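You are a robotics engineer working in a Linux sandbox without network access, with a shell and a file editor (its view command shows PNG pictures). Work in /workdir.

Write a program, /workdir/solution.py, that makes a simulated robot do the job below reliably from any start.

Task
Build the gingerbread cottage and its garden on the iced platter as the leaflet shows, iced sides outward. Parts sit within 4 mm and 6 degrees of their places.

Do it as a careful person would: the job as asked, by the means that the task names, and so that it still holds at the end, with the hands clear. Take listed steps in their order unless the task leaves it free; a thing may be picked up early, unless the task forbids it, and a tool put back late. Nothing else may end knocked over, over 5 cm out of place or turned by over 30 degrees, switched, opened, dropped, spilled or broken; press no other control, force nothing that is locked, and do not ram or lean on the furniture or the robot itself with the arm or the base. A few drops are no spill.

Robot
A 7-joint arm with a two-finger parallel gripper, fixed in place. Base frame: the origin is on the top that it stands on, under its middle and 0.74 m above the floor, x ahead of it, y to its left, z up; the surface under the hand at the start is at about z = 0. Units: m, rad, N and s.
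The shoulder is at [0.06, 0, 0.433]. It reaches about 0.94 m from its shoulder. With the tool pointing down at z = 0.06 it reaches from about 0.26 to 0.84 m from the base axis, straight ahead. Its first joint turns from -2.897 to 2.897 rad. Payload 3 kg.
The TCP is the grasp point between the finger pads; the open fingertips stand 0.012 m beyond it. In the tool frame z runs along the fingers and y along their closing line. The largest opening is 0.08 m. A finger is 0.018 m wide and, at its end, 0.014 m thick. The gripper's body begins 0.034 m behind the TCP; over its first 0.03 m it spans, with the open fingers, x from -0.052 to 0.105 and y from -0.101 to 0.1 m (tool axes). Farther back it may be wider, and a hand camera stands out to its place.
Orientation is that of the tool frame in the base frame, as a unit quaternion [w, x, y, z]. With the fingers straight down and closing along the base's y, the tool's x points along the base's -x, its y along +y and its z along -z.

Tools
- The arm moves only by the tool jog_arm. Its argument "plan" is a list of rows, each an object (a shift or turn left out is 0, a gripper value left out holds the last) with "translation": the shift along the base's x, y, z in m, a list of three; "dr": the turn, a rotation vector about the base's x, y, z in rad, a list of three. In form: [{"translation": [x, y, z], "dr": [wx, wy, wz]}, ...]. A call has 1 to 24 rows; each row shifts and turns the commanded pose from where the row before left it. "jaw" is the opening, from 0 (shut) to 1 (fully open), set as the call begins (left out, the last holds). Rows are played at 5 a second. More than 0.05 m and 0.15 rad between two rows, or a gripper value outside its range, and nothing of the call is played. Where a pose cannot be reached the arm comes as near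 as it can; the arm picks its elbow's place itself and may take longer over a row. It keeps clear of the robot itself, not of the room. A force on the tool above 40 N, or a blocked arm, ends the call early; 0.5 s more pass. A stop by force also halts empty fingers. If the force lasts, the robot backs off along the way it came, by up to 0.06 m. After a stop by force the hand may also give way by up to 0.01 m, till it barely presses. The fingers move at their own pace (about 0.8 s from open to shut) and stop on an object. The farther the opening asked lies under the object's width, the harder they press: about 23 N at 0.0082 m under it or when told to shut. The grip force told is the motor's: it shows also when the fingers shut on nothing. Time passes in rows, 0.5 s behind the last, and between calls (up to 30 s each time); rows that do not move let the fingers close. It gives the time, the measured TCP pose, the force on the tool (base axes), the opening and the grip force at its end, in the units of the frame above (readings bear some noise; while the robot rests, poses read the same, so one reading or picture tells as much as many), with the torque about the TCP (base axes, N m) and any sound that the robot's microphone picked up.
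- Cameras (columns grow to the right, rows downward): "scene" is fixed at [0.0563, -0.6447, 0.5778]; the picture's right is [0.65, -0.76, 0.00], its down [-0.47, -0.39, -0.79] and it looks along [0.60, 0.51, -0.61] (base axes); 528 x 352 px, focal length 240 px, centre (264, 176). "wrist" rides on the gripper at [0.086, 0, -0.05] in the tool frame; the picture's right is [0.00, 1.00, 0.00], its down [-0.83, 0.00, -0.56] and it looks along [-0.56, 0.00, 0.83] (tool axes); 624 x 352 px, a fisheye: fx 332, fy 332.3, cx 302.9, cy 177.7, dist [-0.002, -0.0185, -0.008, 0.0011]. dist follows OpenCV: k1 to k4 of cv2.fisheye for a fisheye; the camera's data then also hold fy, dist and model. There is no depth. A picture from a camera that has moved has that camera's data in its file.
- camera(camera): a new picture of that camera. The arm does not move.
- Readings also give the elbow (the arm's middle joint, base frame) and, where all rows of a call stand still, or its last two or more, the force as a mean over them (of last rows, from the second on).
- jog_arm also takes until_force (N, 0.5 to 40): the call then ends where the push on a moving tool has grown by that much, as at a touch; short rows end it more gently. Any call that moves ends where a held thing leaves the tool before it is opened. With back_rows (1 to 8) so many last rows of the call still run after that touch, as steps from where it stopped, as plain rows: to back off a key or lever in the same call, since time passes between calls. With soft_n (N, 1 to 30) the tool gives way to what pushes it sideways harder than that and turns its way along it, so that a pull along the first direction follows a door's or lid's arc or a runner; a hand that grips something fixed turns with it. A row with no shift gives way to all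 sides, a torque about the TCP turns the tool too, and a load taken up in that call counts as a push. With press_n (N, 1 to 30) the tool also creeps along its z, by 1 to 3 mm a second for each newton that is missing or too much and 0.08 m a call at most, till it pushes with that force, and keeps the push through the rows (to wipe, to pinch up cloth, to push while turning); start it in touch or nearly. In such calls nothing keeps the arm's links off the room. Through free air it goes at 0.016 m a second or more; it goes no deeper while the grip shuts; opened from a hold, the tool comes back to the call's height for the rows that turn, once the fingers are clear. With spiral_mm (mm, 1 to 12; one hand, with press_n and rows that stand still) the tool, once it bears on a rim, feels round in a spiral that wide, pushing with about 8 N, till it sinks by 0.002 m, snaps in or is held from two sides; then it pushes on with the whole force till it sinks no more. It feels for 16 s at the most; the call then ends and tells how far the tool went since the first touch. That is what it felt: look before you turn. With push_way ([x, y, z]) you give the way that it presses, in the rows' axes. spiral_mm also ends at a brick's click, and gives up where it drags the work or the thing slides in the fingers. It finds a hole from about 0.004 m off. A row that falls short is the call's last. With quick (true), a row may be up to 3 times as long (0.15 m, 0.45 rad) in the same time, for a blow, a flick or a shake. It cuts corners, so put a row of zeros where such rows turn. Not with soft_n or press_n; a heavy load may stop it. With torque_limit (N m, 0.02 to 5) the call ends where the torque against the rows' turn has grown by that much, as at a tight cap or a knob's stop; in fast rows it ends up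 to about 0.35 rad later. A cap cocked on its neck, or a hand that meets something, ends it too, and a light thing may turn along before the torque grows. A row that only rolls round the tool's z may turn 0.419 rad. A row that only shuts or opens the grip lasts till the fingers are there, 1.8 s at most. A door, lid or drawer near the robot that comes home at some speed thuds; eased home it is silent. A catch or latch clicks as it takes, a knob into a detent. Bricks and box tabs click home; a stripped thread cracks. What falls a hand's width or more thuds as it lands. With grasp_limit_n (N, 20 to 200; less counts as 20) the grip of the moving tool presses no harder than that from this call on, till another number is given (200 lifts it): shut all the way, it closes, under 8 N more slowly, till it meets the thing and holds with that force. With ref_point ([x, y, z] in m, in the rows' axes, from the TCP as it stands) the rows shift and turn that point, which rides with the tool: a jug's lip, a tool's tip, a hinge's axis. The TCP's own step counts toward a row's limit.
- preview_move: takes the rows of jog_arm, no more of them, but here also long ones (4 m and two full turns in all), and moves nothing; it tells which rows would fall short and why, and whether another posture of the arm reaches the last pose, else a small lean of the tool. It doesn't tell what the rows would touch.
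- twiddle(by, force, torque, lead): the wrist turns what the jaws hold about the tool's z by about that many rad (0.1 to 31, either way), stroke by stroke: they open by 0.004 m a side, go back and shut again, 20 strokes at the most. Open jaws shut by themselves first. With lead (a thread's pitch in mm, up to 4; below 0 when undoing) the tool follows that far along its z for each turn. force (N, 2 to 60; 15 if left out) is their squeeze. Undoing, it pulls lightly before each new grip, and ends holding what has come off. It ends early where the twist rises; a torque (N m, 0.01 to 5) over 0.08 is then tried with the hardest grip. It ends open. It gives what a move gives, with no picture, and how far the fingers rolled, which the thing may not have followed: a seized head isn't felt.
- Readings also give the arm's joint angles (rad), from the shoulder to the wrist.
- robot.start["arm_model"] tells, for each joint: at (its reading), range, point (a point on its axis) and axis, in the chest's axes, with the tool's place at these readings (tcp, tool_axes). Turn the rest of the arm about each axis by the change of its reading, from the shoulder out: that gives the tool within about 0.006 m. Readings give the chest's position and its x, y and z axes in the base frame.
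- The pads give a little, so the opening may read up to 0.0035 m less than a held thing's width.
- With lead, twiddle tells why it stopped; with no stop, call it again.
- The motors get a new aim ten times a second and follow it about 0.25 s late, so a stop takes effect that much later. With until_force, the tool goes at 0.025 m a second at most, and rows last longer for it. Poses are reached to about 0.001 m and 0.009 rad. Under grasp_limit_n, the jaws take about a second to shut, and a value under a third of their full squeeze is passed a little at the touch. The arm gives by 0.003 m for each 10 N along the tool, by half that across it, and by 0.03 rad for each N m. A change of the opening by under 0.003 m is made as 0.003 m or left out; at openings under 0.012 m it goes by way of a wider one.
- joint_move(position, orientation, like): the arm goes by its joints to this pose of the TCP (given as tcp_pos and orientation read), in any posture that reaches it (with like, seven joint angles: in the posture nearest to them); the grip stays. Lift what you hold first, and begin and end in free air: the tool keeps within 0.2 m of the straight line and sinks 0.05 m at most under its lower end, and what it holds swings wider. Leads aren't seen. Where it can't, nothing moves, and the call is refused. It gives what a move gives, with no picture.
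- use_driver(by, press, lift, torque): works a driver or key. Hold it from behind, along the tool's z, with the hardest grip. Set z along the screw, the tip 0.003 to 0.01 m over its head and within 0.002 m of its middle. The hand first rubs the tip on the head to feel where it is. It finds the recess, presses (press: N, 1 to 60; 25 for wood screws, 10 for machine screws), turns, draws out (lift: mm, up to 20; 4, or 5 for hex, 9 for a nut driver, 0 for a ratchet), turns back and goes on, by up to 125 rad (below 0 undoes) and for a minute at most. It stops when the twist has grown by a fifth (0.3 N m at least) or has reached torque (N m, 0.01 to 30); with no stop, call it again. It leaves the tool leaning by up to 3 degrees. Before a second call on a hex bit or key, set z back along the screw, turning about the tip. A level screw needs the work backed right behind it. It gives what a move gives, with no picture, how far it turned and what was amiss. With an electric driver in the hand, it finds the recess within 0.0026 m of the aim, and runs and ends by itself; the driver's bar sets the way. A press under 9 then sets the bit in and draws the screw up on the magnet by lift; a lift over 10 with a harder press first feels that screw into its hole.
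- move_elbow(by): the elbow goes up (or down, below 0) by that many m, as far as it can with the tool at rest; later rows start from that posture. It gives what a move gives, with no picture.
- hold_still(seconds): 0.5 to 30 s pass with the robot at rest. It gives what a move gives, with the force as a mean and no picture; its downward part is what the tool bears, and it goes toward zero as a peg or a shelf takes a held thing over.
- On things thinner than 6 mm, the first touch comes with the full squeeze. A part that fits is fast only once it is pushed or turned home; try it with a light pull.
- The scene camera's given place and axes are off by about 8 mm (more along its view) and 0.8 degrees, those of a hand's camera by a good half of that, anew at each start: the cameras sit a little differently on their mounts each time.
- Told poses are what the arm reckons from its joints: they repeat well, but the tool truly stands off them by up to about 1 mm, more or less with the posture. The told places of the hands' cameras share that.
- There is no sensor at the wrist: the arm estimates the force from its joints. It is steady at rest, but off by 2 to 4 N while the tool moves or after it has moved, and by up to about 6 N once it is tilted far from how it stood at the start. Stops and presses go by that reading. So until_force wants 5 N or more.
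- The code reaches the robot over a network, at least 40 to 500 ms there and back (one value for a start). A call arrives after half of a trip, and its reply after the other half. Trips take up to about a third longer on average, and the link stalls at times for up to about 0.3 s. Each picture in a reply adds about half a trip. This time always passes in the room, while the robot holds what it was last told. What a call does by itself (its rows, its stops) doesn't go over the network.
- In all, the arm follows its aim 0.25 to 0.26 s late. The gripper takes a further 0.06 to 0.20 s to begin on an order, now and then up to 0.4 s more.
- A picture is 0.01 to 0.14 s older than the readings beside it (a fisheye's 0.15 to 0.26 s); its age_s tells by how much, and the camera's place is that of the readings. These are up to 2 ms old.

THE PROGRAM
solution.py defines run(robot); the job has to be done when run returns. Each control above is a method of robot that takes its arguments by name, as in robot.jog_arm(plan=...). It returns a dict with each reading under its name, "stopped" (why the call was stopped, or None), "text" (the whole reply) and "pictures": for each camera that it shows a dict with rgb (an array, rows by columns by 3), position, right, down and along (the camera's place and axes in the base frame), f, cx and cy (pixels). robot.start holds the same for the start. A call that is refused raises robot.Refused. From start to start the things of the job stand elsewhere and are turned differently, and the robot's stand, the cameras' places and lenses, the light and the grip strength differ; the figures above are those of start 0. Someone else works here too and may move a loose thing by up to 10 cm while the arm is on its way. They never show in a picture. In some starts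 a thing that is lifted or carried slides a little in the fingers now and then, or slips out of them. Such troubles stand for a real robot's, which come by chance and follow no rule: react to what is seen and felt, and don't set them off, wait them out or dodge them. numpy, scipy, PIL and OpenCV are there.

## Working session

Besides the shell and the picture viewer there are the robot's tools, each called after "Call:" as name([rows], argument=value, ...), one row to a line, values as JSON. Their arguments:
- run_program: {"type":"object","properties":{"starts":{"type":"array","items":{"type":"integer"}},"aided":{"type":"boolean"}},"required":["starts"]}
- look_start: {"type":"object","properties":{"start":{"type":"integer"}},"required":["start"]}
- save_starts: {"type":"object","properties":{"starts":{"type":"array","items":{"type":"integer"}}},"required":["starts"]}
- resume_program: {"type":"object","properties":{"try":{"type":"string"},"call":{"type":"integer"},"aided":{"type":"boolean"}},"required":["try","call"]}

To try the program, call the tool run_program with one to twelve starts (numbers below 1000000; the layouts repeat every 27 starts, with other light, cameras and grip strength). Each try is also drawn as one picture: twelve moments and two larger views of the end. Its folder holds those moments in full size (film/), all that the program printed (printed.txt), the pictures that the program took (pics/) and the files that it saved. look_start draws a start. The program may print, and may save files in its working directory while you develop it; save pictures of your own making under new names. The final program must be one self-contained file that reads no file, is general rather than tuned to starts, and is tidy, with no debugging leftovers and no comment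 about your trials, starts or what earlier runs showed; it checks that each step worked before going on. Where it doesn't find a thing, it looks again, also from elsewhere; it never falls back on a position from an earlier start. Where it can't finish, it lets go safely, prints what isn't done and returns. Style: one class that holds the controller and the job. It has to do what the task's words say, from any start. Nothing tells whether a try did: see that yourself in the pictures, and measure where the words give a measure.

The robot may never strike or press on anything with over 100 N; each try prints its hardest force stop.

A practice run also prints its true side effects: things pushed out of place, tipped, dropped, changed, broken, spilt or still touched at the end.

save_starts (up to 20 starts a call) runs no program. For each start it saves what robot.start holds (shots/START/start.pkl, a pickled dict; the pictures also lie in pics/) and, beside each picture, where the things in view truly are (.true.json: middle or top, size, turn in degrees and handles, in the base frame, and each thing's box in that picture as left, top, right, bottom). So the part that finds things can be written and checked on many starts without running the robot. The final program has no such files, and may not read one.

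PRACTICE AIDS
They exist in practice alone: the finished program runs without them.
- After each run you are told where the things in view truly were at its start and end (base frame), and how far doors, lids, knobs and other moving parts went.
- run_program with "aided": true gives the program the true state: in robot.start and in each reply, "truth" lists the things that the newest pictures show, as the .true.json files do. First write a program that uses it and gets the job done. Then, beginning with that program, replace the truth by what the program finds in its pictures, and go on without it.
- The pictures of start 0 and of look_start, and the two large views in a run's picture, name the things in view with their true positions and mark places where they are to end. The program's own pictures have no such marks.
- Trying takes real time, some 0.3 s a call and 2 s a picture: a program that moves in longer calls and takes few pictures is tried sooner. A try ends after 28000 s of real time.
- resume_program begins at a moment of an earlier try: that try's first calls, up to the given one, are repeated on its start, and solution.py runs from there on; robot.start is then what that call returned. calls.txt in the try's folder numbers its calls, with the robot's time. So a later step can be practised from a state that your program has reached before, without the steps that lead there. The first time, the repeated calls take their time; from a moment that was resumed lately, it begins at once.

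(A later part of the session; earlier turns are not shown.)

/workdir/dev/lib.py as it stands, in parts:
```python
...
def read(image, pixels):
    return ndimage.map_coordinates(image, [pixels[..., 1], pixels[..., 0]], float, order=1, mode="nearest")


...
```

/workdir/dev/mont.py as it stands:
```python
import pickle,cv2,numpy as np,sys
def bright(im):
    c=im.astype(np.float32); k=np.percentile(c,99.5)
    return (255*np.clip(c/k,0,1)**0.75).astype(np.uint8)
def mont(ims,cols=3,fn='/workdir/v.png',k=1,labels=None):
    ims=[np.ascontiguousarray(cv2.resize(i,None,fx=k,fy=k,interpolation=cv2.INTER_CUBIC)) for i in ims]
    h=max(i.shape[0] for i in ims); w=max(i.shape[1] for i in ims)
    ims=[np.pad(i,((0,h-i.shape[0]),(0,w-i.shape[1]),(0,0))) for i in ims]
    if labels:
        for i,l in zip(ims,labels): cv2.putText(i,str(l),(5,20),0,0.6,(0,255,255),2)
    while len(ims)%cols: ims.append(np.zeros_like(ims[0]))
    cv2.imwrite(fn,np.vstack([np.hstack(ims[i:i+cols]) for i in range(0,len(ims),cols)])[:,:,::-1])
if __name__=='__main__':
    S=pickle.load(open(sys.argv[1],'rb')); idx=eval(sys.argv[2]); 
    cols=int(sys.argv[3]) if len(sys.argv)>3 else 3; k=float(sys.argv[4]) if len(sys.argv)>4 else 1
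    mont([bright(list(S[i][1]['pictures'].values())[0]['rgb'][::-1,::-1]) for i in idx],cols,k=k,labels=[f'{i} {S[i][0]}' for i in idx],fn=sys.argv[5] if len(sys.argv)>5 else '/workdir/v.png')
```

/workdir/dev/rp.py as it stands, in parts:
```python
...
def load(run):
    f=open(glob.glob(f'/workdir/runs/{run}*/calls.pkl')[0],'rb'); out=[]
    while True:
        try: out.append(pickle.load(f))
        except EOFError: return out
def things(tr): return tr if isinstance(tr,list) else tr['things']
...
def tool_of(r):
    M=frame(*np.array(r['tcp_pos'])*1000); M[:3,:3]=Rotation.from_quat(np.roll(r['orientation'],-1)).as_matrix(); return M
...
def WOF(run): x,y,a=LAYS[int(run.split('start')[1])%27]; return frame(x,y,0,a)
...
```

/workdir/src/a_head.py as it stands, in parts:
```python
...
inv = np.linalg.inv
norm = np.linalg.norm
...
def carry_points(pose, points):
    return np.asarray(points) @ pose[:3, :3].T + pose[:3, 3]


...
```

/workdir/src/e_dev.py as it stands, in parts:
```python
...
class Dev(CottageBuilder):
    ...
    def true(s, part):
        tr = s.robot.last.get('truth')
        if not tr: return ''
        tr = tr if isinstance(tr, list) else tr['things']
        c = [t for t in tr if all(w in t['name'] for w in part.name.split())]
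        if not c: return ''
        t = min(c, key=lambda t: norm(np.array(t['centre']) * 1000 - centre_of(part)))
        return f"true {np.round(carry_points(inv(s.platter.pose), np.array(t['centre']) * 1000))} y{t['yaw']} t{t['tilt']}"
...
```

```bash
cd /workdir
cat dev/t39.py; for s in 131 109; do echo == $s; grep -v ' found ' runs/030_start$s/log.txt | sed 's/jog_arm stopped in //; s/the force on the tool changed by as much as was asked.*alo*/force/' | cut -c1-170 | awk -F'[][ ]' '$2<200' | head -32; done
```

```text
exec(open('rp.py').read())
C=load(sys.argv[1]); W=WOF(sys.argv[1])
for i in range(int(sys.argv[2]),int(sys.argv[3])):
    n,k,r=C[i]
    if isinstance(r,str) or 'tcp_pos' not in r: print(i,n); continue
    T=inv(W)@tool_of(r); c=[t for t in things(r['truth']) if sys.argv[4] in t['name']]
    t=min(c,key=lambda t:norm(np.array(t['centre'])*1000-tool_of(r)[:3,3])) if c else None
    print(i,len(k.get('plan',[])),k.get('jaw',''),np.round(T[:3,3],1),np.round(T[:3,2],2),'op',round(r['opening']*1000,1),r['gripper_force'],r['wrist_force'],(np.round(carry_points(inv(W),np.array(t['centre'])*1000)),t['yaw'],t['tilt']) if t else '',(r['stopped'] or '')[:60])
== 131
[21 39] cal 5 [-2.5  5.9 -0.2 -0.1  0.7  0.4] [470.  234.   -0.1  -0.   -0.    0.1] [82. 87. 63.] [-0.3 -0.9 -0.3]
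[50 89] recognise 15 True 127.6
[50 89] plan door gable grip [ 0.  0. 98.] [ 0.  0. -1.] [1. 0. 0.] goal [ 13. -45.  24.   0.   0.  -0.] 1.3
[55 128]  meas door gable [  -5.8 -285.2   10.1   -0.1    0.2   -0.1] d [-0.5  0.1 -1.9 -0.1  0.2  0. ] 368 0.76 arm [-0.4 -0.2 -0. ] true [  -6. -284.   71.] y90.0 t0
[59 137]  GRIPF 24.4 7.3 true [  -5. -284.   89.] y90.0 t0
[63 146]  release [ 12.3 -45.8  23.7  -0.2   0.2  -0.2] [3.0, 0.1, 1.8] arm [ 0.   0.  -0.2] 370 true [ 13. -44.  85.] y90.0 t0
[75 169]  meas door gable [ 12.8 -45.8  23.5  -0.1  -0.4  -0. ] d [ 0.5  0.1 -0.2  0.  -0.6  0.2] 624 0.68 arm [ 0.2 -0.6 -0.6] true [ 13. -44.  83.] y90.0 t0
[75 169] plan heart gable grip [ 0.  0. 98.] [ 0.  0. -1.] [1. 0. 0.] goal [-63. -45.  24.   0.  -0. 180.] 0.8
[83 185]  meas heart gable [ -85.3 -285.2   11.    -0.     0.    -0. ] d [ 0.2  0.2 -0.9 -0.   0.   0.2] 384 0.88 arm [ 0.5 -0.8  0.1] true [ -86. -284.   71.] y90.0 t0
[95 212]  release [-62.6 -46.1  24.2  -0.2   0.5 179.9] [2.4, -0.3, 1.0] arm [ 0.6 -0.9 -0. ] 281 true [-63. -44.  84.] y-90.0 t0
[109 235]  meas heart gable [ -63.   -45.5   23.5    0.1   -0.1 -179.6] d [ 0.4 -0.6 -0.6 -0.3 -0.1  0.4] 595 0.72 arm [-0.9  0.1 -0.6] true [-63. -44.  83.] y-90.0 t0
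[109 235] plan wall grip [ 0.  0. 60.] [ 0.  0. -1.] [1. 0. 0.] goal [-25.  -5.  24.   0.   0.  90.] 0.2
[115 247]  meas wall [  0.3 250.   11.5   0.1   0.1  -0.1] d [ 0.4 -0.4 -0.5  0.1  0.1 -0.1] 317 0.8 arm [-0.2 -0.3  0.1] true [  1. 251.  45.] y90.0 t0
[125 273] STOP row 7: force [3.0, -0.1, 1.5] []
[128 278] STOP row 6: force [2.1, 0.1, 0.0] []
[131 282] STOP row 5: force [1.0, 0.4, 1.8] []
[134 287] STOP row 5: force [1.6, -0.9, 0.6] []
[137 293] STOP row 11: force [4.3, -1.1, 1.7] []
[140 297] STOP row 7: force [1.6, -0.5, 3.2] []
[143 302] STOP row 4: force [1.6, 0.6, 1.8] []
[145 307] TROUBLE Stuck('the wall does not go home')
[145 307] PUTBACK wall
[147 316] STOP row 13: force [0.4, -1.6, 0.7] []
[147 316]  release [  1.2 250.4  30.3  -0.2  -0.1   0.2] [0.4, -1.6, 0.7] arm [ 1.3  0.5 -0.7] 7 true [ -0. 280.  64.] y90.0 t21
[149 320] plan wall grip [ 0.  0. 60.] [ 0.  0. -1.] [1. 0. 0.] goal [-25.  -5.  24.   0.   0.  90.] 0.5
[156 336]  meas wall [  1.2 250.4  30.3  -0.2  -0.1   0.2] d [ 0. -0.  0.  0. -0. -0.] 81 0.17 arm [ 1.   1.8 -3.9] true [ -0. 291.  53.] y90.0 t8
[156 336] TROUBLE Stuck('the wall is not where it was')
[156 336] LOST wall
[175 376] recognise 5 False 6.4
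[184 399]  meas door gable [ 12.2 -54.   21.5  -6.    1.    0.5] d [-0.  0. -0.  0.  0.  0.] 227 0.24 arm [-1.7 -0.3 -0.2] true [-35. -66.  42.] y97.0 t83
[196 419]  meas heart gable [ -64.   -43.8   20.1   -0.8   -3.  -177.8] d [-0.  0. -0. -0.  0.  0.] 77 0.09 arm [ 1.2  1.6 -1. ] true [-117.  -61.   45.] y-90.0 t79
[196 419] REVIEW door:0.24/956!LOST!OFF hear:0.09/860!LOST!OFF wall:0.77/1093 wall:0.83/1044 roof:0.77/22 roof:0.94/31 cand:0.84/161 fork:0.79/555 arch:0.69/412 fenc:0.86
== 109
[22 39] cal 5 [-0.2 -0.5  1.   0.  -0.3 -0. ] [420.9 335.1  -0.1   0.   -0.    0.4] [79. 87. 75.] [ 0.9 -0.1 -1. ]
[51 85] recognise 15 True 125.5
[51 85] plan door gable grip [ 0.  0. 98.] [ 0.  0. -1.] [1. 0. 0.] goal [ 13. -45.  24.  -0.   0.  -0.] 2.5
[58 128]  meas door gable [  -5.6 -285.3   11.6   -0.1    0.    -0. ] d [-0.1  0.2 -0.4 -0.1  0.   0.1] 458 0.89 arm [ 1.   0.2 -0.7] true [  -8. -285.   71.] y90.0 t0
[64 141]  GRIPF 27.4 6.7 true [  -8. -285.   87.] y91.0 t0
[68 150]  release [ 13.  -45.5  24.5  -0.2   0.   -0.3] [1.5, -0.1, 1.7] arm [ 0.6  0.1 -0.2] 399 true [ 12. -45.  83.] y90.0 t0
[82 178]  meas door gable [ 12.7 -44.9  23.8   0.1  -0.1   0.1] d [-0.3  0.6 -0.6  0.3 -0.1  0.5] 743 0.77 arm [ 0.3  0.1 -0.5] true [ 12. -45.  83.] y90.0 t0
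[82 178] plan heart gable grip [ 0.  0. 98.] [ 0.  0. -1.] [1. 0. 0.] goal [-63. -45.  24.   0.   0. 180.] 0.7
[90 191]  meas heart gable [ -85.7 -285.5   11.9   -0.2    0.3   -0. ] d [-0.2  0.1 -0.1 -0.2  0.3  0. ] 312 0.84 arm [ 1.  -0.3 -0.8] true [ -88. -285.   71.] y90.0 t0
[97 206]  GRIPF 28.2 6.7 true [ -88. -285.   87.] y90.0 t0
[102 218]  release [ -62.2  -45.1   25.1    0.     0.3 -180. ] [-0.4, -3.5, 7.7] arm [-0.1 -0.6  0.5] 224 true [-63. -45.  83.] y-90.0 t0
[116 239]  meas heart gable [ -62.3  -44.9   23.4   -0.1    0.2 -179.8] d [ 0.  -0.1 -1.7  0.  -0.1  0.1] 660 0.79 arm [ 0.7 -0.1 -0.8] true [-63. -45.  83.] y-90.0 t0
[116 239] plan wall grip [ 0.  0. 60.] [ 0.  0. -1.] [1. 0. 0.] goal [-25.  -5.  24.   0.   0.  90.] 0.2
[122 253]  meas wall [  0.  249.8  11.7   0.    0.2  -0. ] d [ 0.  -0.6 -0.2  0.   0.2 -0. ] 348 0.86 arm [-0.7  0.3  0.1] true [  1. 250.  45.] y90.0 t0
[127 264]  GRIPF 25.0 6.2 true [ -0. 250.  61.] y91.0 t0
[134 285]  release [-25.2  -5.6  23.6   0.1  -0.2  90. ] [1.2, 0.0, 2.4] arm [-0.4  0.2 -0.1] 300 true [-26.  -6.  57.] y-180.0 t0
[148 310]  meas wall [-25.3  -6.2  22.7   0.2   0.3  90.3] d [-0.6  0.2 -0.9  0.4  0.2  0.3] 272 0.86 arm [-0.6 -0.  -0.5] true [-26.  -6.  57.] y-180.0 t0
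[148 310] plan wall grip [ 0.  0. 60.] [ 0.  0. -1.] [1. 0. 0.] goal [-25. -85.  24.  -0.   0. -90.] 0.3
[154 322]  meas wall [ 80.5 250.   11.7   0.2  -0.1  -0.3] d [ 0.2 -0.1 -0.3  0.2 -0.1 -0.2] 336 0.83 arm [-0.6  0.9 -0.1] true [ 81. 249.  45.] y90.0 t0
[166 352] STOP row 7: force [2.8, -0.8, 1.6] []
[169 356] STOP row 5: force [1.1, -1.2, 2.3] []
[172 361] STOP row 5: force [1.0, 0.3, 2.6] []
[175 365] STOP row 5: force [-1.2, -1.0, 1.0] []
[178 369] STOP row 5: force [2.4, -0.6, 1.3] []
[181 374] STOP row 5: force [0.2, 0.0, 3.2] []
[184 378] STOP row 5: force [-0.8, -1.0, 1.1] []
[186 385] TROUBLE Stuck('the wall does not go home')
[186 385] PUTBACK wall
[189 397]  release [ 81.3 250.6  15.2   0.   -0.1  -0.3] [2.0, 0.2, 7.8] arm [ 1.1 -0.8  0.8] 228 true [ 80. 252.  45.] y90.0 t0
[191 401] plan wall grip [ 0.  0. 60.] [ 0.  0. -1.] [1. 0. 0.] goal [-25. -85.  24.  -0.   0. -90.] 0.3
[195 406]  meas wall [ 78.5 251.9  10.6   0.1   0.3  -0.1] d [-2.9  1.2 -4.6  0.1  0.4  0.2] 311 0.79 arm [-0.7  1.   0.4] true [ 80. 251.  45.] y90.0 t0
```

```bash
cd /workdir; s=112; grep -v ' found ' runs/030_start$s/log.txt | sed 's/jog_arm stopped in //; s/the force on the tool changed by as much as was asked.*alo*/force/' | cut -c1-170 | awk -F'[][ ]' '$2<235'
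```

```text
[22 38] cal 5 [-1.1  3.3  1.4  0.1 -0.2 -0.1] [497.8 -95.8  -0.1  -0.   -0.  -45. ] [ 96. 107.  89.] [-0.7  0.2  0.3]
[51 81] recognise 15 True 132.5
[51 81] plan door gable grip [ 0.  0. 98.] [ 0.  0. -1.] [1. 0. 0.] goal [ 13. -45.  24.   0.  -0.   0.] 1.8
[56 120]  meas door gable [  -4.9 -285.8   11.1   -0.3    0.1    0. ] d [ 0.1 -0.4 -0.9 -0.3  0.1  0.1] 392 0.82 arm [-0.1  0.1  0.1] true [  -4. -285.   71.] y45.0 t0
[64 136]  release [ 13.1 -44.8  24.1  -0.2   0.1  -0.2] [-0.8, -0.6, 0.0] arm [-0.1  0.4 -0.1] 406 true [ 14. -45.  84.] y45.0 t0
[76 157]  meas door gable [ 13.4 -44.6  23.7   0.   -0.1   0.3] d [ 0.3  0.3 -0.4  0.2 -0.2  0.5] 666 0.7 arm [-0.1 -0.5 -0.7] true [ 13. -44.  83.] y45.0 t0
[76 157] plan heart gable grip [ 0.  0. 98.] [ 0.  0. -1.] [1. 0. 0.] goal [-63. -45.  24.  -0.  -0. 180.] 0.7
[84 171]  meas heart gable [ -85.  -285.7   11.    -0.2    0.    -0. ] d [ 0.1 -0.3 -1.  -0.2  0.   0. ] 385 0.89 arm [-0.2 -0.  -0.4] true [ -84. -284.   71.] y45.0 t0
[96 195]  release [ -62.5  -44.8   24.3    0.2    0.2 -179.7] [0.4, -0.8, 0.3] arm [-0.1 -0.   0.2] 256 true [-63. -45.  84.] y-135.0 t0
[110 217]  meas heart gable [ -62.5  -45.3   23.6    0.3    0.  -179.8] d [ 0.   0.6 -0.7  0.1  0.  -0.1] 654 0.77 arm [-0.3 -0.3  0. ] true [-63. -45.  83.] y-135.0 t0
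[110 217] plan wall grip [ 0.  0. 60.] [ 0.  0. -1.] [1. 0. 0.] goal [-25.  -5.  24.   0.  -0.  90.] 0.2
[116 227]  meas wall [  0.2 249.8  11.3  -0.   -0.   -0.1] d [ 0.3 -0.6 -0.7 -0.  -0.  -0.1] 332 0.84 arm [ 0.  -0.1 -0.5] true [  0. 250.  45.] y45.0 t0
[128 257]  release [-24.4  -4.4  24.    0.1  -0.   89.8] [-0.4, 0.5, -0.2] arm [-0.3  0.1 -0.1] 334 true [-24.  -4.  57.] y135.0 t0
[142 280]  meas wall [-24.8  -4.7  23.2  -0.1   0.1  89.8] d [-0.3  0.3 -0.8 -0.   0.2 -0.1] 348 0.84 arm [-0.2 -0.2 -0.2] true [-24.  -4.  57.] y135.0 t0
[142 280] plan wall grip [ 0.  0. 60.] [ 0.  0. -1.] [1. 0. 0.] goal [-25. -85.  24.   0.  -0. -90.] 0.4
[148 291]  meas wall [ 80.3 249.9  11.3  -0.   -0.2  -0.1] d [ 0.2 -0.4 -0.7 -0.  -0.2 -0. ] 322 0.82 arm [0.4 0.1 0. ] true [ 80. 251.  45.] y45.0 t0
[160 319]  release [-25.6 -85.1  24.3  -0.    0.1 -90.2] [-1.0, -0.6, 0.1] arm [ 0.2 -0.   1.3] 221 true [-25. -85.  57.] y-45.0 t0
[174 349]  meas wall [-24.9 -85.8  23.1  -0.4  -0.  -90.5] d [ 0.7  0.6 -1.2 -0.1 -0.3 -0.3] 287 0.77 arm [ 0.5 -0.2 -0.3] true [-25. -85.  57.] y-45.0 t0
[174 349] plan roof grip [ 0.  0. 73.] [ 0.  0. -1.] [1. 0. 0.] goal [ -25.  -105.8   86.8  -35.2  -35.2  -84.9] 0.5
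[178 357]  meas roof [  80.4 -285.6   11.7   -0.2   -0.    -0.1] d [ 0.3 -0.1 -0.3 -0.2 -0.  -0.1] 229 0.96 arm [ 0.3 -0.1 -0. ] true [  80. -285.   53.] y45.0 t0
[189 382]  release [ -24.8 -105.8   87.4  -35.1  -35.3  -84.8] [-2.1, 0.1, 2.8] arm [ 0.9 -1.2  0.7] 23 true [-26. -76. 115.] y-45.0 t45
[203 400]  meas roof [ -26.1 -105.6   85.5  -34.9  -35.   -84.9] d [-1.5 -1.3 -1.2 -0.1  0.4  0. ] 315 0.85 arm [-0.4  0.1 -0.2] true [-26. -77. 115.] y-45.0 t45
[203 400] plan roof grip [  0. -59.  55.] [ 0.    0.67 -0.74] [1. 0. 0.] goal [-25.   15.8  86.8  35.2 -35.2  84.9] 0.6
[209 409]  meas roof [ 160.4 -284.5   10.4    0.    -0.2   -0.2] d [ 0.3  1.2 -1.6  0.  -0.2 -0. ] 123 0.79 arm [ 0.3 -0.3  0.1] true [ 160. -284.   53.] y45.0 t0
[220 432] STOP row 5: force [3.8, 0.1, 5.2] []
[220 432]  release [-24.7  16.2  91.9  35.7 -35.5  84.5] [3.8, 0.1, 5.2] arm [-0.2 -0.  -0.2] 95 true [  0.  11. 100.] y125.0 t49
[230 448]  meas roof [-24.7  16.2  91.9  35.7 -35.5  84.5] d [ 0.  0. -0. -0.  0. -0.] 95 0.31 arm [0.1 0.4 0.1] true [-48. -75. 116.] y-42.0 t45
[230 448] TROUBLE Stuck('the roof is not where it was')
[230 448] LOST roof
```

```bash
cd /workdir/dev; cat > t43.py <<'E'
exec(open('rp.py').read())
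# in-hand truth through all carries of a run: part centre in the tool frame from grip to release
for run in sys.argv[1:]:
    C=load(run); W=WOF(run); print('==',run); cur=None
    for i,(n,k,r) in enumerate(C):
        if isinstance(r,str) or 'tcp_pos' not in r or 'truth' not in r: continue
        T=tool_of(r); holding=r['gripper_force']>5 and r['opening']>0.002
        if k.get('jaw',1)==0 and 'grasp_limit_n' in k and holding:
            ts=[t for t in things(r['truth']) if 'platter' not in t['name'] and 'board' not in t['name'] and 'leaflet' not in t['name']]
            t=min(ts,key=lambda t:norm(np.array(t['centre'])*1000-carry_points(T,[0,0,20]))); cur=dict(name=t['name'],i=i,rows=[],f=r['gripper_force'])
        if cur and holding:
            c=[t for t in things(r['truth']) if t['name']==cur['name']]
            if c:
                t=min(c,key=lambda t:norm(np.array(t['centre'])*1000-carry_points(T,[0,0,20])))
                cur['rows'].append((i,carry_points(inv(T),np.array(t['centre'])*1000),bool(r['stopped'])))
        elif cur:
            P=np.array([x[1] for x in cur['rows']]); d=P-P[0]; j=np.flatnonzero(norm(d,axis=1)>2.2)
            if len(j) or (r['stopped'] and 'left' in r['stopped']):
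                print(cur['i'],i,cur['name'][-12:],cur['f'],'DROP' if r['stopped'] and 'left' in r['stopped'] else '',' '.join(f"{x[0]}{'S' if x[2] else ''}:{np.round(x[1]-P[0]).astype(int)}" for x in cur['rows'][1:9]))
            cur=None
        if i>700: break
E
OMP_NUM_THREADS=1 python3 t43.py 030_start108 030_start109 030_start110 030_start112 030_start115 030_start117 030_start119 030_start120 030_start122 030_start130 030_start131 2>&1 | cut -c1-220
```

```text
== 030_start108
115 117 erbread wall 21.5 DROP 116:[ 0 -1  0]
== 030_start109
158 190 erbread wall 18.9  159:[0 0 0] 160:[0 0 0] 161:[1 0 0] 163:[0 0 0] 164:[0 0 4] 165:[0 0 4] 166S:[1 0 3] 167:[1 0 3]
231 232 erbread wall 18.1 DROP 
== 030_start110
181 184 erbread roof 21.2 DROP 182:[0 0 1] 183:[-28  -1  12]
== 030_start112
213 221 erbread roof 21.2  214:[0 0 0] 215:[-40   1   8] 216:[-41   1   8] 218:[-41   0   9] 219:[-40   4   8] 220S:[-40   3   9]
== 030_start115
== 030_start117
89 91  heart gable 19.2 DROP 90:[ 0  0 14]
== 030_start119
354 356 rbread fence 20.4 DROP 355:[ 0 -1  0]
== 030_start120
120 129 erbread wall 27.6  121:[0 0 0] 122:[ 1 -1  0] 123:[ 0 -2  0] 125:[ 0 -1  0] 126:[ 0 -1  0] 127:[ 0 -1  1] 128:[ 1 -2  1]
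182 190 erbread roof 27.2  183:[0 0 1] 184:[2 0 1] 185:[2 1 2] 187:[2 1 1] 188:[1 1 1] 189:[2 1 1]
240 246  candy stick 18.2  241:[ 0  0 -1] 242:[ 2 -2  0] 244:[ 2 -1  0] 245:[ 1 -1  0]
264 271 erbread tree 25.6  265:[-1  0  1] 266:[-2  0  1] 267:[-2  1  0] 269:[-2  1  0] 270:[-2  1  1]
324 331 rbread fence 23.7  325:[0 0 0] 326:[ 2 -2  0] 327:[ 2 -1  1] 329:[ 2 -1  0] 330:[ 2 -1  1]
354 361 rbread fence 28.1  355:[0 1 0] 356:[-1  1  0] 357:[0 2 1] 359:[0 2 1] 360:[-1  2  0]
== 030_start122
== 030_start130
89 96  heart gable 21.4  90:[0 0 0] 91:[ 1 -2  0] 92:[2 0 0] 94:[ 2 -1  1] 95:[1 0 0]
265 272 erbread tree 24.7  266:[-1  0  0] 267:[-1  2  1] 268:[-1  2  0] 270:[-1  2  1] 271:[-1  2  1]
== 030_start131
119 148 erbread wall 18.8  120:[0 0 0] 121:[19 -1 12] 122:[20  0 11] 124:[20 -1 12] 125S:[20  1 11] 126:[20  1 11] 127:[20  2 10] 128S:[23  1  8]
391 421 d door gable 17.2  392:[ 0 -1  1] 393:[-1 -1  0] 394:[ 0 -1  0] 396:[ 0 -1  0] 397S:[-1 -1 -1] 398:[ 0 -1  0] 399:[ 0 -1 -1] 400S:[-1 -1 -1]
429 458 d door gable 16.1  430:[0 0 0] 431:[-1  0  1] 432:[-2 -1  1] 434:[-1  0  1] 435S:[-2 -1  0] 436:[-3 -1  0] 437:[-2  0  1] 438S:[-2 -1  0]
502 530 d door gable 15.5  503:[0 0 0] 504:[ 0 -1  0] 506:[0 0 0] 507S:[-1 -1  0] 508:[-1 -1  0] 509:[-1 -1  0] 510S:[-1 -1  0] 511:[-1 -1  0]
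538 566 d door gable 16.5  539:[ 0 -1  0] 540:[-1 -1  1] 542:[-1 -1  1] 543S:[-2 -1  1] 544:[-2 -1  1] 545:[-2 -1  1] 546S:[-2 -1  1] 547:[-2 -1  1]
574 602 d door gable 16.1  575:[0 0 0] 576:[0 0 0] 578:[0 0 0] 579S:[-1 -1  0] 580:[-1 -1  1] 581:[-1  0  1] 582S:[-1 -1  0] 583:[-1 -1  0]
610 638 d door gable 17.0  611:[0 0 0] 612:[0 0 0] 614:[0 0 0] 615S:[ 0 -1  0] 616:[1 0 0] 617:[0 0 0] 618S:[ 0 -1  0] 619:[0 0 0]
646 674 d door gable 16.6  647:[ 0 -1  0] 648:[ 0 -1  0] 650:[-1  0 -1] 651S:[ 0 -1 -1] 652:[-1 -2 -1] 653:[ 0 -1  0] 654S:[-1 -1 -1] 655:[-1 -1  0]
```

```bash
cd /workdir/dev; export OMP_NUM_THREADS=1; python3 t39.py 030_start110 181 186 roof | cut -c1-200; echo; python3 t39.py 030_start112 213 222 roof| cut -c1-200; echo; python3 t39.py 030_start131 119 126 wall| cut -c1-200; echo;  python3 t39.py 030_start117 89 93 heart| cut -c1-200; echo; python3 t39.py 030_start109 231 234 wall| cut -c1-200; echo; python3 t39.py 030_start108 115 119 wall| cut -c1-200; echo; python3 t39.py 030_start119 354 358 fence| cut -c1-200; python3 - <<'E'
import json,glob
d=json.load(open(glob.glob('/workdir/shots/0/**/*scene.true.json',recursive=True)[0])); d=d if isinstance(d,list) else d['things']
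for t in d: print(t['name'],t['size'])
E
```

```text
181 3 0 [  80.1 -285.1   84.6] [ 0.  0. -1.] op 7.3 21.2 [0.5, 1.9, 0.4] (array([  80., -285.,   53.]), 89.0, 0) 
182 5  [  79.7 -285.3  100.6] [ 0.  0. -1.] op 7.0 20.9 [-0.7, 1.2, -2.6] (array([  80., -285.,   68.]), 89.0, 0) 
183 24  [  24.4 -169.4  168. ] [-0.31  0.26 -0.92] op 6.5 18.9 [0.6, -1.1, -1.9] (array([  29., -137.,  128.]), -129.0, 22) 
184 20  [  -2.4 -112.7  180.6] [-0.49 -0.31 -0.81] op 0.0 28.5 [0.5, -2.9, -1.1] (array([  13., -146.,   29.]), -170.0, 78) stopped in row 11: the held thing left the tool; the command
185 3  [  -2.6 -112.6  200. ] [-0.49 -0.31 -0.81] op 0.0 28.2 [0.8, -1.2, -3.4] (array([  13., -146.,   29.]), -170.0, 78) 

213 3 0 [ 160.4 -344.5   64.9] [ 0.    0.67 -0.74] op 7.2 21.2 [-0.4, -1.9, 1.4] (array([ 160., -285.,   53.]), 45.0, 0) 
214 5  [ 160.1 -344.6   82.4] [-0.    0.67 -0.74] op 7.2 21.3 [-2.0, 1.3, -1.3] (array([ 160., -285.,   70.]), 45.0, 0) 
215 24  [ 60.  -80.9 202.2] [-0.49  0.63 -0.6 ] op 7.2 21.0 [-0.1, -0.8, -0.7] (array([ 35., -45., 166.]), 109.0, 37) 
216 8  [ 34.5 -11.7 142.8] [-0.67  0.53 -0.52] op 7.2 21.0 [2.2, -0.5, 1.2] (array([  0.,  21., 111.]), 126.0, 46) 
217 camera
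218 3  [ 34.3 -16.9 137.3] [-0.67  0.53 -0.52] op 7.2 20.6 [0.9, -1.3, 0.6] (array([ -1.,  16., 105.]), 126.0, 46) 
219 8  [ 35.1 -24.2 129.5] [-0.67  0.54 -0.52] op 7.2 20.9 [3.8, 3.6, 6.5] (array([  0.,  11., 101.]), 125.0, 50) 
220 6  [ 35.2 -23.5 129.9] [-0.67  0.53 -0.52] op 7.0 20.6 [3.8, 0.1, 5.2] (array([  0.,  11., 100.]), 125.0, 49) stopped in row 5: the force on the tool changed by as much a
221 3 0.2 [ 34.9 -22.8 130.9] [-0.67  0.54 -0.51] op 15.8 0.0 [1.5, -2.1, 1.5] (array([ 6., 42., 67.]), 138.0, 37) 

119 3 0 [  0.2 249.8  71.7] [-0.  0. -1.] op 7.5 18.8 [2.2, 0.4, 2.1] (array([  0., 250.,  45.]), 90.0, 0) 
120 5  [  1.  249.8  87.8] [-0.  0. -1.] op 7.5 18.3 [1.3, 1.7, -0.1] (array([  1., 250.,  61.]), 90.0, 0) 
121 24  [-13.  102.5 110.5] [ 0.  0. -1.] op 6.6 25.1 [2.0, 1.3, -0.6] (array([-4., 86., 72.]), -65.0, 3) 
122 20  [-22.5  -5.8 177.7] [-0.01  0.   -1.  ] op 6.6 24.7 [2.1, -0.1, -0.9] (array([-43.,  -6., 140.]), -180.0, 2) 
123 camera
124 3  [-26.1  -6.1 171.7] [ 0.  0. -1.] op 6.6 25.1 [1.2, 0.6, -0.7] (array([-46.,  -7., 133.]), -180.0, 1) 
125 24  [-25.6  -5.7 157.8] [ 0.  0. -1.] op 6.6 24.5 [3.0, -0.1, 1.5] (array([-46.,  -5., 120.]), -180.0, 3) stopped in row 7: the force on the tool changed by as much a

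89 3 0 [ -85.1 -284.9  110.4] [-0.  0. -1.] op 7.4 19.2 [-0.9, -2.6, 1.5] (array([ -85., -285.,   71.]), 90.0, 0) 
90 5  [ -85. -285.  126.] [ 0.  0. -1.] op 7.4 19.3 [0.2, -0.9, -1.8] (array([ -85., -285.,   73.]), 90.0, 0) 
91 24  [ -78.3 -210.9  133.3] [-0. -0. -1.] op 0.0 0.1 [-0.2, -2.4, 1.3] (array([ -71., -278.,   70.]), 90.0, 16) stopped in row 10: the held thing left the tool; the command
92 8  [ -78.3 -211.   200.9] [-0. -0. -1.] op 0.0 0.0 [1.4, -1.8, -1.3] (array([ -71., -278.,   70.]), 90.0, 15) 

231 3 0 [-23.4 -83.2  82.8] [-0.    0.01 -1.  ] op 5.5 18.1 [-0.2, -0.3, 4.0] (array([-24., -83.,  57.]), 1.0, 0) 
232 20  [-23.1 -83.6 119.7] [-0.    0.01 -1.  ] op 0.0 28.6 [1.4, -0.1, 1.4] (array([-24., -83.,  57.]), 1.0, 1) stopped in row 8: the held thing left the tool; the commande
233 10  [-23.7 -83.6 201.7] [-0.    0.01 -1.  ] op 0.0 28.9 [-0.3, -1.0, 2.0] (array([-24., -83.,  57.]), 1.0, 1) 

115 3 0 [ -0.5 249.5  71.6] [ 0.   -0.01 -1.  ] op 7.0 21.5 [0.1, 0.5, 0.9] (array([  0., 250.,  45.]), 91.0, 0) 
116 5  [  0.2 249.4  86.8] [ 0.   -0.01 -1.  ] op 7.0 21.5 [0.5, 0.6, -2.1] (array([  0., 250.,  60.]), 90.0, 0) 
117 24  [-11.3 127.9 110.3] [-0.  0. -1.] op 0.0 0.1 [0.0, 1.4, 0.7] (array([  6., 182.,  27.]), -18.0, 90) stopped in row 20: the held thing left the tool; the command
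118 10  [-11.1 127.4 199.1] [-0.  0. -1.] op 0.0 0.0 [-0.5, -0.2, 0.1] (array([  6., 182.,  27.]), -18.0, 90) 

354 3 0 [159.9 293.4  44. ] [ 0.    0.47 -0.89] op 7.6 20.4 [-0.9, -0.7, -1.2] (array([160., 315.,  31.]), 90.0, 0) 
355 5  [160.4 292.8  61.9] [ 0.    0.47 -0.89] op 7.6 20.8 [-0.1, -1.0, -2.9] (array([160., 314.,  49.]), 90.0, 0) 
356 24  [116.7  85.5  74.5] [ 0.    0.46 -0.89] op 0.0 28.6 [-0.6, -2.0, -0.9] (array([124., 142.,  31.]), 90.0, 0) stopped in row 16: the held thing left the tool; the command
357 14  [116.7  85.7 200.1] [ 0.    0.46 -0.89] op 0.0 28.9 [0.2, -1.9, -2.0] (array([124., 142.,  31.]), 90.0, 0) 
gingerbread door gable [0.141, 0.008, 0.118]
gingerbread heart gable [0.141, 0.008, 0.118]
gingerbread wall [0.116, 0.008, 0.066]
gingerbread wall [0.116, 0.008, 0.066]
gingerbread roof [0.12, 0.008, 0.081]
gingerbread roof [0.12, 0.008, 0.081]
striped candy stick [0.012, 0.012, 0.12]
forked gingerbread tree [0.056, 0.008, 0.087]
arched gingerbread tree [0.056, 0.008, 0.087]
gingerbread fence [0.06, 0.008, 0.038]
gingerbread fence [0.06, 0.008, 0.038]
yellow flower lollipop [0.026, 0.008, 0.068]
pink flower lollipop [0.026, 0.008, 0.068]
gingerbread cottage leaflet [0.42, 0.193, 0.265]
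iced platter [0.28, 0.19, 0.026]
green pastry board [0.78, 0.32, 0.028]
```

```bash
cd /workdir; for s in 109 117 130 115 122 120; do echo == $s; awk '/plan yellow/{f=1} f' runs/030_start$s/log.txt | grep -v REVIEW | sed 's/jog_arm stopped in //; s/the force on the tool changed by as much as was asked.*alo*/force/; s/ lollipop//; s/ d \[[^]]*\]//; s/arm \[[^]]*\]//' | tr -s ' ' | cut -c1-125 | head -26; done
```

```text
== 109
[503 1032] plan yellow grip [ 0. 0. 57.] [ 0. 0. -1.] [1. 0. 0.] goal [60. 75. 24. -0. 0. -0.] 1.5
[511 1055] meas yellow [ 2.1 360.1 11.9 0.3 -0.2 0.2] 83 0.78 true [ 1. 360. 46.] y90.0 t0
[520 1076] release [59.2 75.2 23.5 -0. 0.1 -0.2] [0.6, -1.7, 2.1] 244 true [59. 75. 60.] y90.0 t0
[534 1100] meas yellow [56.8 76.1 23.4 6.2 14.4 -1. ] 96 0.63 true [66. 72. 57.] y89.0 t14
[534 1100] STANDUP yellow
[556 1142] meas yellow [56.7 75.6 23.5 4.1 17. -0.5] 93 0.65 true [67. 72. 57.] y89.0 t16
[556 1142] STANDUP yellow
[577 1182] meas yellow [56.7 75.5 24.5 2.1 18.2 -1.3] 93 0.66 true [68. 73. 57.] y88.0 t16
[577 1182] STANDUP yellow
[598 1223] meas yellow [56.7 75.3 25.4 0.7 18.9 -2.5] 95 0.67 true [68. 74. 57.] y86.0 t17
[598 1223] STANDUP yellow
[619 1264] meas yellow [56.8 75.4 25.1 1. 18.7 -0.4] 91 0.66 true [68. 74. 57.] y87.0 t17
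[619 1264] STANDUP yellow
[640 1304] meas yellow [56.7 75.3 25.4 0.3 18.8 -2. ] 92 0.65 true [68. 74. 57.] y87.0 t17
[640 1304] STANDUP yellow
[661 1345] meas yellow [56.6 75.2 24.5 -0. 18.9 -2.9] 92 0.67 true [68. 74. 57.] y88.0 t17
[661 1345] STANDUP yellow
[682 1386] meas yellow [56.8 75. 24.9 0.4 18.8 -1. ] 89 0.64 true [68. 74. 57.] y88.0 t17
[682 1386] STANDUP yellow
[703 1426] meas yellow [57.1 75.1 25. 0.2 18.5 -1. ] 84 0.6 true [68. 74. 57.] y88.0 t17
[703 1426] STANDUP yellow
[724 1467] meas yellow [56.9 75.2 25. 1. 18.6 0. ] 88 0.63 true [68. 74. 57.] y88.0 t17
[724 1467] STANDUP yellow
[745 1508] meas yellow [56.7 75. 25.1 -0.2 18.9 -2.2] 90 0.66 true [68. 74. 57.] y88.0 t17
[745 1508] STANDUP yellow
[766 1547] meas yellow [58.3 73.8 25.2 -9.3 6.5 -2.2] 105 0.59 true [62. 80. 58.] y87.0 t10
== 117
[413 781] plan yellow grip [ 0. 0. 57.] [ 0. 0. -1.] [1. 0. 0.] goal [60. 75. 24. -0. -0. -0.] 1.1
[419 797] meas yellow [ 1. 360.8 12.5 0.5 0.1 0. ] 95 0.81 true [ 1. 360. 46.] y90.0 t0
[428 817] release [60.5 75.7 24.9 0.3 0. -0. ] [0.1, 1.8, 0.1] 240 true [60. 73. 59.] y91.0 t0
[442 839] meas yellow [ 61.1 74.8 24.3 -3.6 -12. 1.4] 138 0.85 true [54. 76. 57.] y91.0 t14
[442 839] STANDUP yellow
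[464 877] meas yellow [ 61.2 74.4 24.2 -4.8 -12.1 1.6] 129 0.81 true [54. 77. 57.] y91.0 t14
[464 877] STANDUP yellow
[485 914] meas yellow [ 61.6 74.7 24.2 -0.9 -13.8 1.9] 138 0.87 true [53. 75. 57.] y92.0 t14
[485 914] STANDUP yellow
[506 952] meas yellow [ 61.3 75.1 23.5 0.4 -13.8 2.7] 130 0.82 true [53. 74. 57.] y93.0 t15
[506 952] STANDUP yellow
[527 989] meas yellow [ 61.5 75. 24.3 -0.2 -14.2 5.2] 130 0.88 true [53. 74. 57.] y95.0 t15
[527 989] plan yellow grip [11. 0. 57.] [-0.57 0. -0.82] [0. 1. 0.] goal [60. 75. 24. -0. -0. -0.] 0.7
[533 1000] meas yellow [ 61.5 75.1 24.3 -0.2 -14.2 5.3] 55 0.86 true [53. 74. 57.] y95.0 t15
[538 1012] GRIPF 16.7 20.9 true [54. 74. 77.] y95.0 t14
[542 1018] release [60.5 75.3 24.1 0.1 -0.1 -0.1] [-2.2, 0.5, 1.1] 261 true [61. 74. 58.] y90.0 t1
[556 1038] meas yellow [ 58.8 73.1 23.7 -10. 8.7 3. ] 116 0.66 true [64. 79. 58.] y90.0 t12
[556 1038] STANDUP yellow
[578 1078] meas yellow [57.4 74.2 23.8 -2.2 15.1 0.1] 103 0.7 true [66. 75. 57.] y91.0 t14
[578 1078] STANDUP yellow
[597 1114] meas yellow [57.3 74.7 23.8 -0.2 15.8 1.3] 99 0.67 true [67. 74. 57.] y92.0 t15
[597 1114] STANDUP yellow
[618 1152] meas yellow [57.3 74.9 23.8 0.4 15.8 1.5] 98 0.65 true [67. 74. 57.] y93.0 t15
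[618 1152] STANDUP yellow
[639 1190] meas yellow [57.2 74.8 23.6 0.4 15.9 2.9] 100 0.69 true [67. 74. 57.] y94.0 t15
[639 1190] STANDUP yellow
== 130
[373 784] plan yellow grip [ 0. 0. 57.] [ 0. 0. -1.] [1. 0. 0.] goal [60. 75. 24. 0. 0. -0.] 1.6
[379 800] meas yellow [ -0.5 361.1 12.5 0.2 0.1 0.7] 99 0.85 true [ 0. 361. 46.] y90.0 t0
[384 811] GRIPF 24.0 6.7 true [ 1. 362. 68.] y90.0 t1
[388 822] release [60.4 75.6 24.6 0.1 -0.2 0. ] [-0.9, -0.9, 3.3] 256 true [60. 77. 58.] y90.0 t1
[402 846] meas yellow [60.3 73.8 24. -9.9 -2. -0.2] 142 0.8 true [59. 81. 58.] y90.0 t10
[402 846] STANDUP yellow
[422 884] meas yellow [ 60.1 73.7 24.2 -10.5 -0.9 -0.7] 146 0.82 true [59. 81. 58.] y89.0 t10
[422 884] STANDUP yellow
[441 922] meas yellow [60.6 74.1 24.2 -7. -8.2 -0.5] 130 0.8 true [56. 79. 58.] y89.0 t11
[441 922] STANDUP yellow
[460 959] meas yellow [60.9 74.4 24.4 -6. -9.4 -1.9] 131 0.8 true [55. 79. 58.] y87.0 t12
[460 959] STANDUP yellow
[479 996] meas yellow [60.9 74.5 24.6 -6. -9.6 -3.5] 138 0.86 true [55. 79. 58.] y85.0 t12
[479 996] plan yellow grip [11. 0. 57.] [-0.57 0. -0.82] [0. 1. 0.] goal [60. 75. 24. 0. 0. -0.] 0.4
[485 1006] meas yellow [ 61.5 74. 24.4 -6.7 -10.4 -4.2] 43 0.8 true [55. 79. 58.] y85.0 t12
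[490 1019] GRIPF 18.5 22.700000000000003 true [55. 79. 78.] y85.0 t12
[494 1026] release [60.1 75.1 23.8 0.1 0. 0.3] [-0.9, 0.9, -1.4] 251 true [60. 76. 58.] y90.0 t1
[508 1048] meas yellow [58.6 75.6 23.9 5.3 10. 0.1] 123 0.77 true [65. 73. 58.] y89.0 t12
[508 1048] STANDUP yellow
[528 1088] meas yellow [58.8 75.6 23.9 5.7 9.7 -1.6] 127 0.78 true [64. 73. 58.] y88.0 t12
[528 1088] STANDUP yellow
[547 1125] meas yellow [58.7 75.6 23.8 5.1 10. -2.8] 126 0.77 true [65. 73. 58.] y86.0 t12
[547 1125] STANDUP yellow
[566 1162] meas yellow [58.8 75.5 23.8 5.3 9.9 -4.2] 125 0.76 true [64. 73. 58.] y84.0 t12
[566 1162] plan yellow grip [ 0. 0. 57.] [ 0. 0. -1.] [1. 0. 0.] goal [60. 75. 24. 0. 0. -0.] 1.2
[572 1174] meas yellow [58.9 75.8 24.2 5.7 10. -4.7] 100 0.83 true [64. 73. 58.] y84.0 t12
== 115
[394 764] plan yellow grip [ 0. 0. 57.] [ 0. 0. -1.] [1. 0. 0.] goal [60. 75. 24. -0. -0. -0.] 0.9
[402 785] meas yellow [ -0.1 360. 12.3 -0.1 -0.1 0.4] 91 0.82 true [ 0. 361. 46.] y90.0 t0
[411 804] release [59.4 75.6 24.3 0.2 0. 0.1] [0.4, -1.1, 1.5] 242 true [59. 75. 58.] y90.0 t0
[425 828] meas yellow [58.5 74.6 24.6 -1.5 11.9 0.8] 120 0.75 true [65. 76. 58.] y91.0 t12
[425 828] STANDUP yellow
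[447 869] meas yellow [58.3 74.9 24.3 -0.5 12.3 0.6] 121 0.77 true [66. 75. 58.] y91.0 t12
[447 869] STANDUP yellow
[468 908] meas yellow [58.8 75.1 24.2 -0.1 11.7 1.5] 118 0.75 true [66. 75. 58.] y91.0 t12
[468 908] STANDUP yellow
[489 945] meas yellow [58.5 74.8 24.2 -0.4 12.1 2.1] 114 0.72 true [66. 75. 58.] y92.0 t12
[489 945] STANDUP yellow
[510 982] meas yellow [58.6 74.9 24.2 -0.4 11.9 3.8] 116 0.74 true [66. 75. 58.] y94.0 t12
[510 982] plan yellow grip [ 0. 0. 57.] [ 0. 0. -1.] [1. 0. 0.] goal [60. 75. 24. -0. -0. -0.] 2.0
[516 994] meas yellow [58.5 75.2 24.3 0.1 12.2 4.5] 99 0.81 true [66. 75. 58.] y94.0 t12
[525 1012] release [60.7 75.1 24. 0.1 0. -0.1] [-0.1, -0.3, 2.3] 247 true [61. 75. 58.] y90.0 t0
[539 1035] meas yellow [60.3 75.1 24. 0. 0.2 0.1] 131 0.74 true [60. 75. 58.] y90.0 t0
[539 1035] plan pink grip [ 0. 0. 57.] [ 0. 0.26 -0.97] [1. 0. 0.] goal [ 40. 118. 24. -0. 0. 180.] 1.7
[545 1049] meas pink [ 80.1 359.2 12.1 0. -0.3 -0.1] 89 0.8 true [ 80. 360. 46.] y90.0 t0
[555 1072] release [ 39.8 118.3 23.9 -0.2 -0.1 180. ] [1.4, 0.9, 1.3] 173 true [ 40. 118. 58.] y-90.0 t1
[569 1094] meas pink [ 40.3 118.8 23.5 0.4 0. -179.2] 125 0.71 true [ 40. 119. 58.] y-90.0 t0
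[596 1136] meas yellow [60.3 75.3 23.9 0.1 0.2 -0.2] 140 0.8 true [60. 75. 58.] y90.0 t0
[608 1155] meas pink [ 41. 118.5 24.4 2.2 -1.1 -177.8] 123 0.7 true [ 40. 119. 58.] y-90.0 t0
[610 1161] end 1349
== 122
[378 799] plan yellow grip [ 0. 0. 57.] [ 0. 0. -1.] [1. 0. 0.] goal [60. 75. 24. -0. 0. 0.] 2.4
[386 822] meas yellow [ -0.7 359.7 12. -0.1 -0.2 0.1] 92 0.83 true [ -2. 360. 46.] y90.0 t0
[397 852] release [60.7 74.3 23.9 -0.2 -0.3 -0.3] [0.5, -0.2, 0.8] 249 true [60. 75. 58.] y90.0 t0
[411 877] meas yellow [ 61.4 75.4 24.6 4.1 -10.9 -0.1] 142 0.86 true [54. 73. 58.] y90.0 t12
[411 877] STANDUP yellow
[433 923] meas yellow [ 61.5 75. 24.7 0.1 -12.5 1.3] 138 0.84 true [53. 75. 58.] y91.0 t13
[433 923] STANDUP yellow
[452 962] meas yellow [ 61.7 75.3 24.6 0.3 -12.7 1.5] 136 0.83 true [53. 75. 58.] y91.0 t13
[452 962] STANDUP yellow
[471 1001] meas yellow [ 61.6 75.1 24.7 0. -12.7 2.6] 132 0.87 true [53. 75. 58.] y92.0 t13
[471 1001] STANDUP yellow
[490 1039] meas yellow [ 61.8 75.2 24.6 -0.1 -12.8 4.3] 128 0.86 true [53. 75. 57.] y94.0 t13
[490 1039] plan yellow grip [11. 0. 57.] [-0.57 0. -0.82] [0. 1. 0.] goal [60. 75. 24. -0. 0. 0.] 0.7
[496 1052] meas yellow [ 61.7 75.2 24.6 -0.2 -12.8 4.5] 43 0.65 true [53. 75. 57.] y94.0 t13
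[501 1064] GRIPF 15.4 22.3 true [53. 75. 78.] y94.0 t12
[505 1071] release [59.9 75.5 24.5 -0. 0. 0. ] [-1.9, 1.3, 1.8] 262 true [59. 76. 58.] y89.0 t0
[519 1095] meas yellow [61.2 75.9 24.4 6.9 -9.8 -0.8] 141 0.89 true [54. 72. 58.] y90.0 t12
[519 1095] STANDUP yellow
[541 1141] meas yellow [ 61.3 75.1 24.4 -1.3 -11.8 -1.1] 144 0.88 true [53. 76. 58.] y89.0 t12
[541 1141] STANDUP yellow
[560 1180] meas yellow [ 61.3 75.2 24.4 0.2 -12.5 -1.6] 147 0.9 true [53. 75. 57.] y88.0 t13
[560 1180] STANDUP yellow
[579 1218] meas yellow [ 61.2 74.6 24.5 -2.1 -11.9 -7.9] 144 0.91 true [53. 77. 58.] y81.0 t12
[579 1218] plan yellow grip [11. 0. 57.] [-0.57 0. -0.82] [0. 1. 0.] goal [60. 75. 24. -0. 0. 0.] 0.4
[585 1229] meas yellow [ 61.3 74.5 24.6 -2.3 -12. -9.1] 38 0.56 true [53. 77. 58.] y81.0 t12
[590 1242] GRIPF 16.5 21.8 true [54. 76. 78.] y81.0 t12
== 120
[374 740] plan yellow grip [ 0. 0. 57.] [ 0. 0. -1.] [1. 0. 0.] goal [60. 75. 24. 0. 0. 0.] 1.0
[380 754] meas yellow [ -2.1 359. 12.3 0.1 0.2 0.3] 96 0.81 true [ -1. 359. 46.] y45.0 t0
[389 774] release [59.9 74.9 24.1 0.2 0. -0.2] [1.1, -0.2, 1.3] 240 true [60. 75. 58.] y45.0 t0
[403 798] meas yellow [60.5 75.4 24. 1.6 -1. -3.2] 111 0.66 true [60. 75. 58.] y45.0 t0
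[403 798] plan pink grip [ 0. 0. 57.] [ 0. 0. -1.] [1. 0. 0.] goal [ 40. 118. 24. 0. 0. 0.] 1.3
[409 813] meas pink [ 78.8 359.1 11.5 0.4 0.3 -0.1] 86 0.76 true [ 80. 360. 46.] y45.0 t0
[414 824] GRIPF 27.6 6.1000000000000005 true [ 78. 360. 69.] y44.0 t1
[418 833] release [ 39.8 118.2 23.8 -0. 0.1 0.1] [0.6, -1.5, 1.8] 169 true [ 40. 118. 59.] y45.0 t0
[432 857] meas pink [ 39.6 118.6 23.3 0.8 0.1 -2.5] 106 0.62 true [ 40. 118. 58.] y45.0 t0
[460 903] meas fence [ 72.7 -95.4 23.2 0.5 -0.2 -179.5] 216 0.71 true [ 73. -96. 43.] y45.0 t0
[470 921] meas yellow [60.4 75.5 23.8 1.6 -0.8 -3.4] 105 0.6 true [60. 75. 58.] y45.0 t0
[482 941] meas pink [ 39.6 118.6 23.6 1. 0. -1.9] 115 0.65 true [ 40. 118. 58.] y45.0 t0
[484 948] end 1127
```

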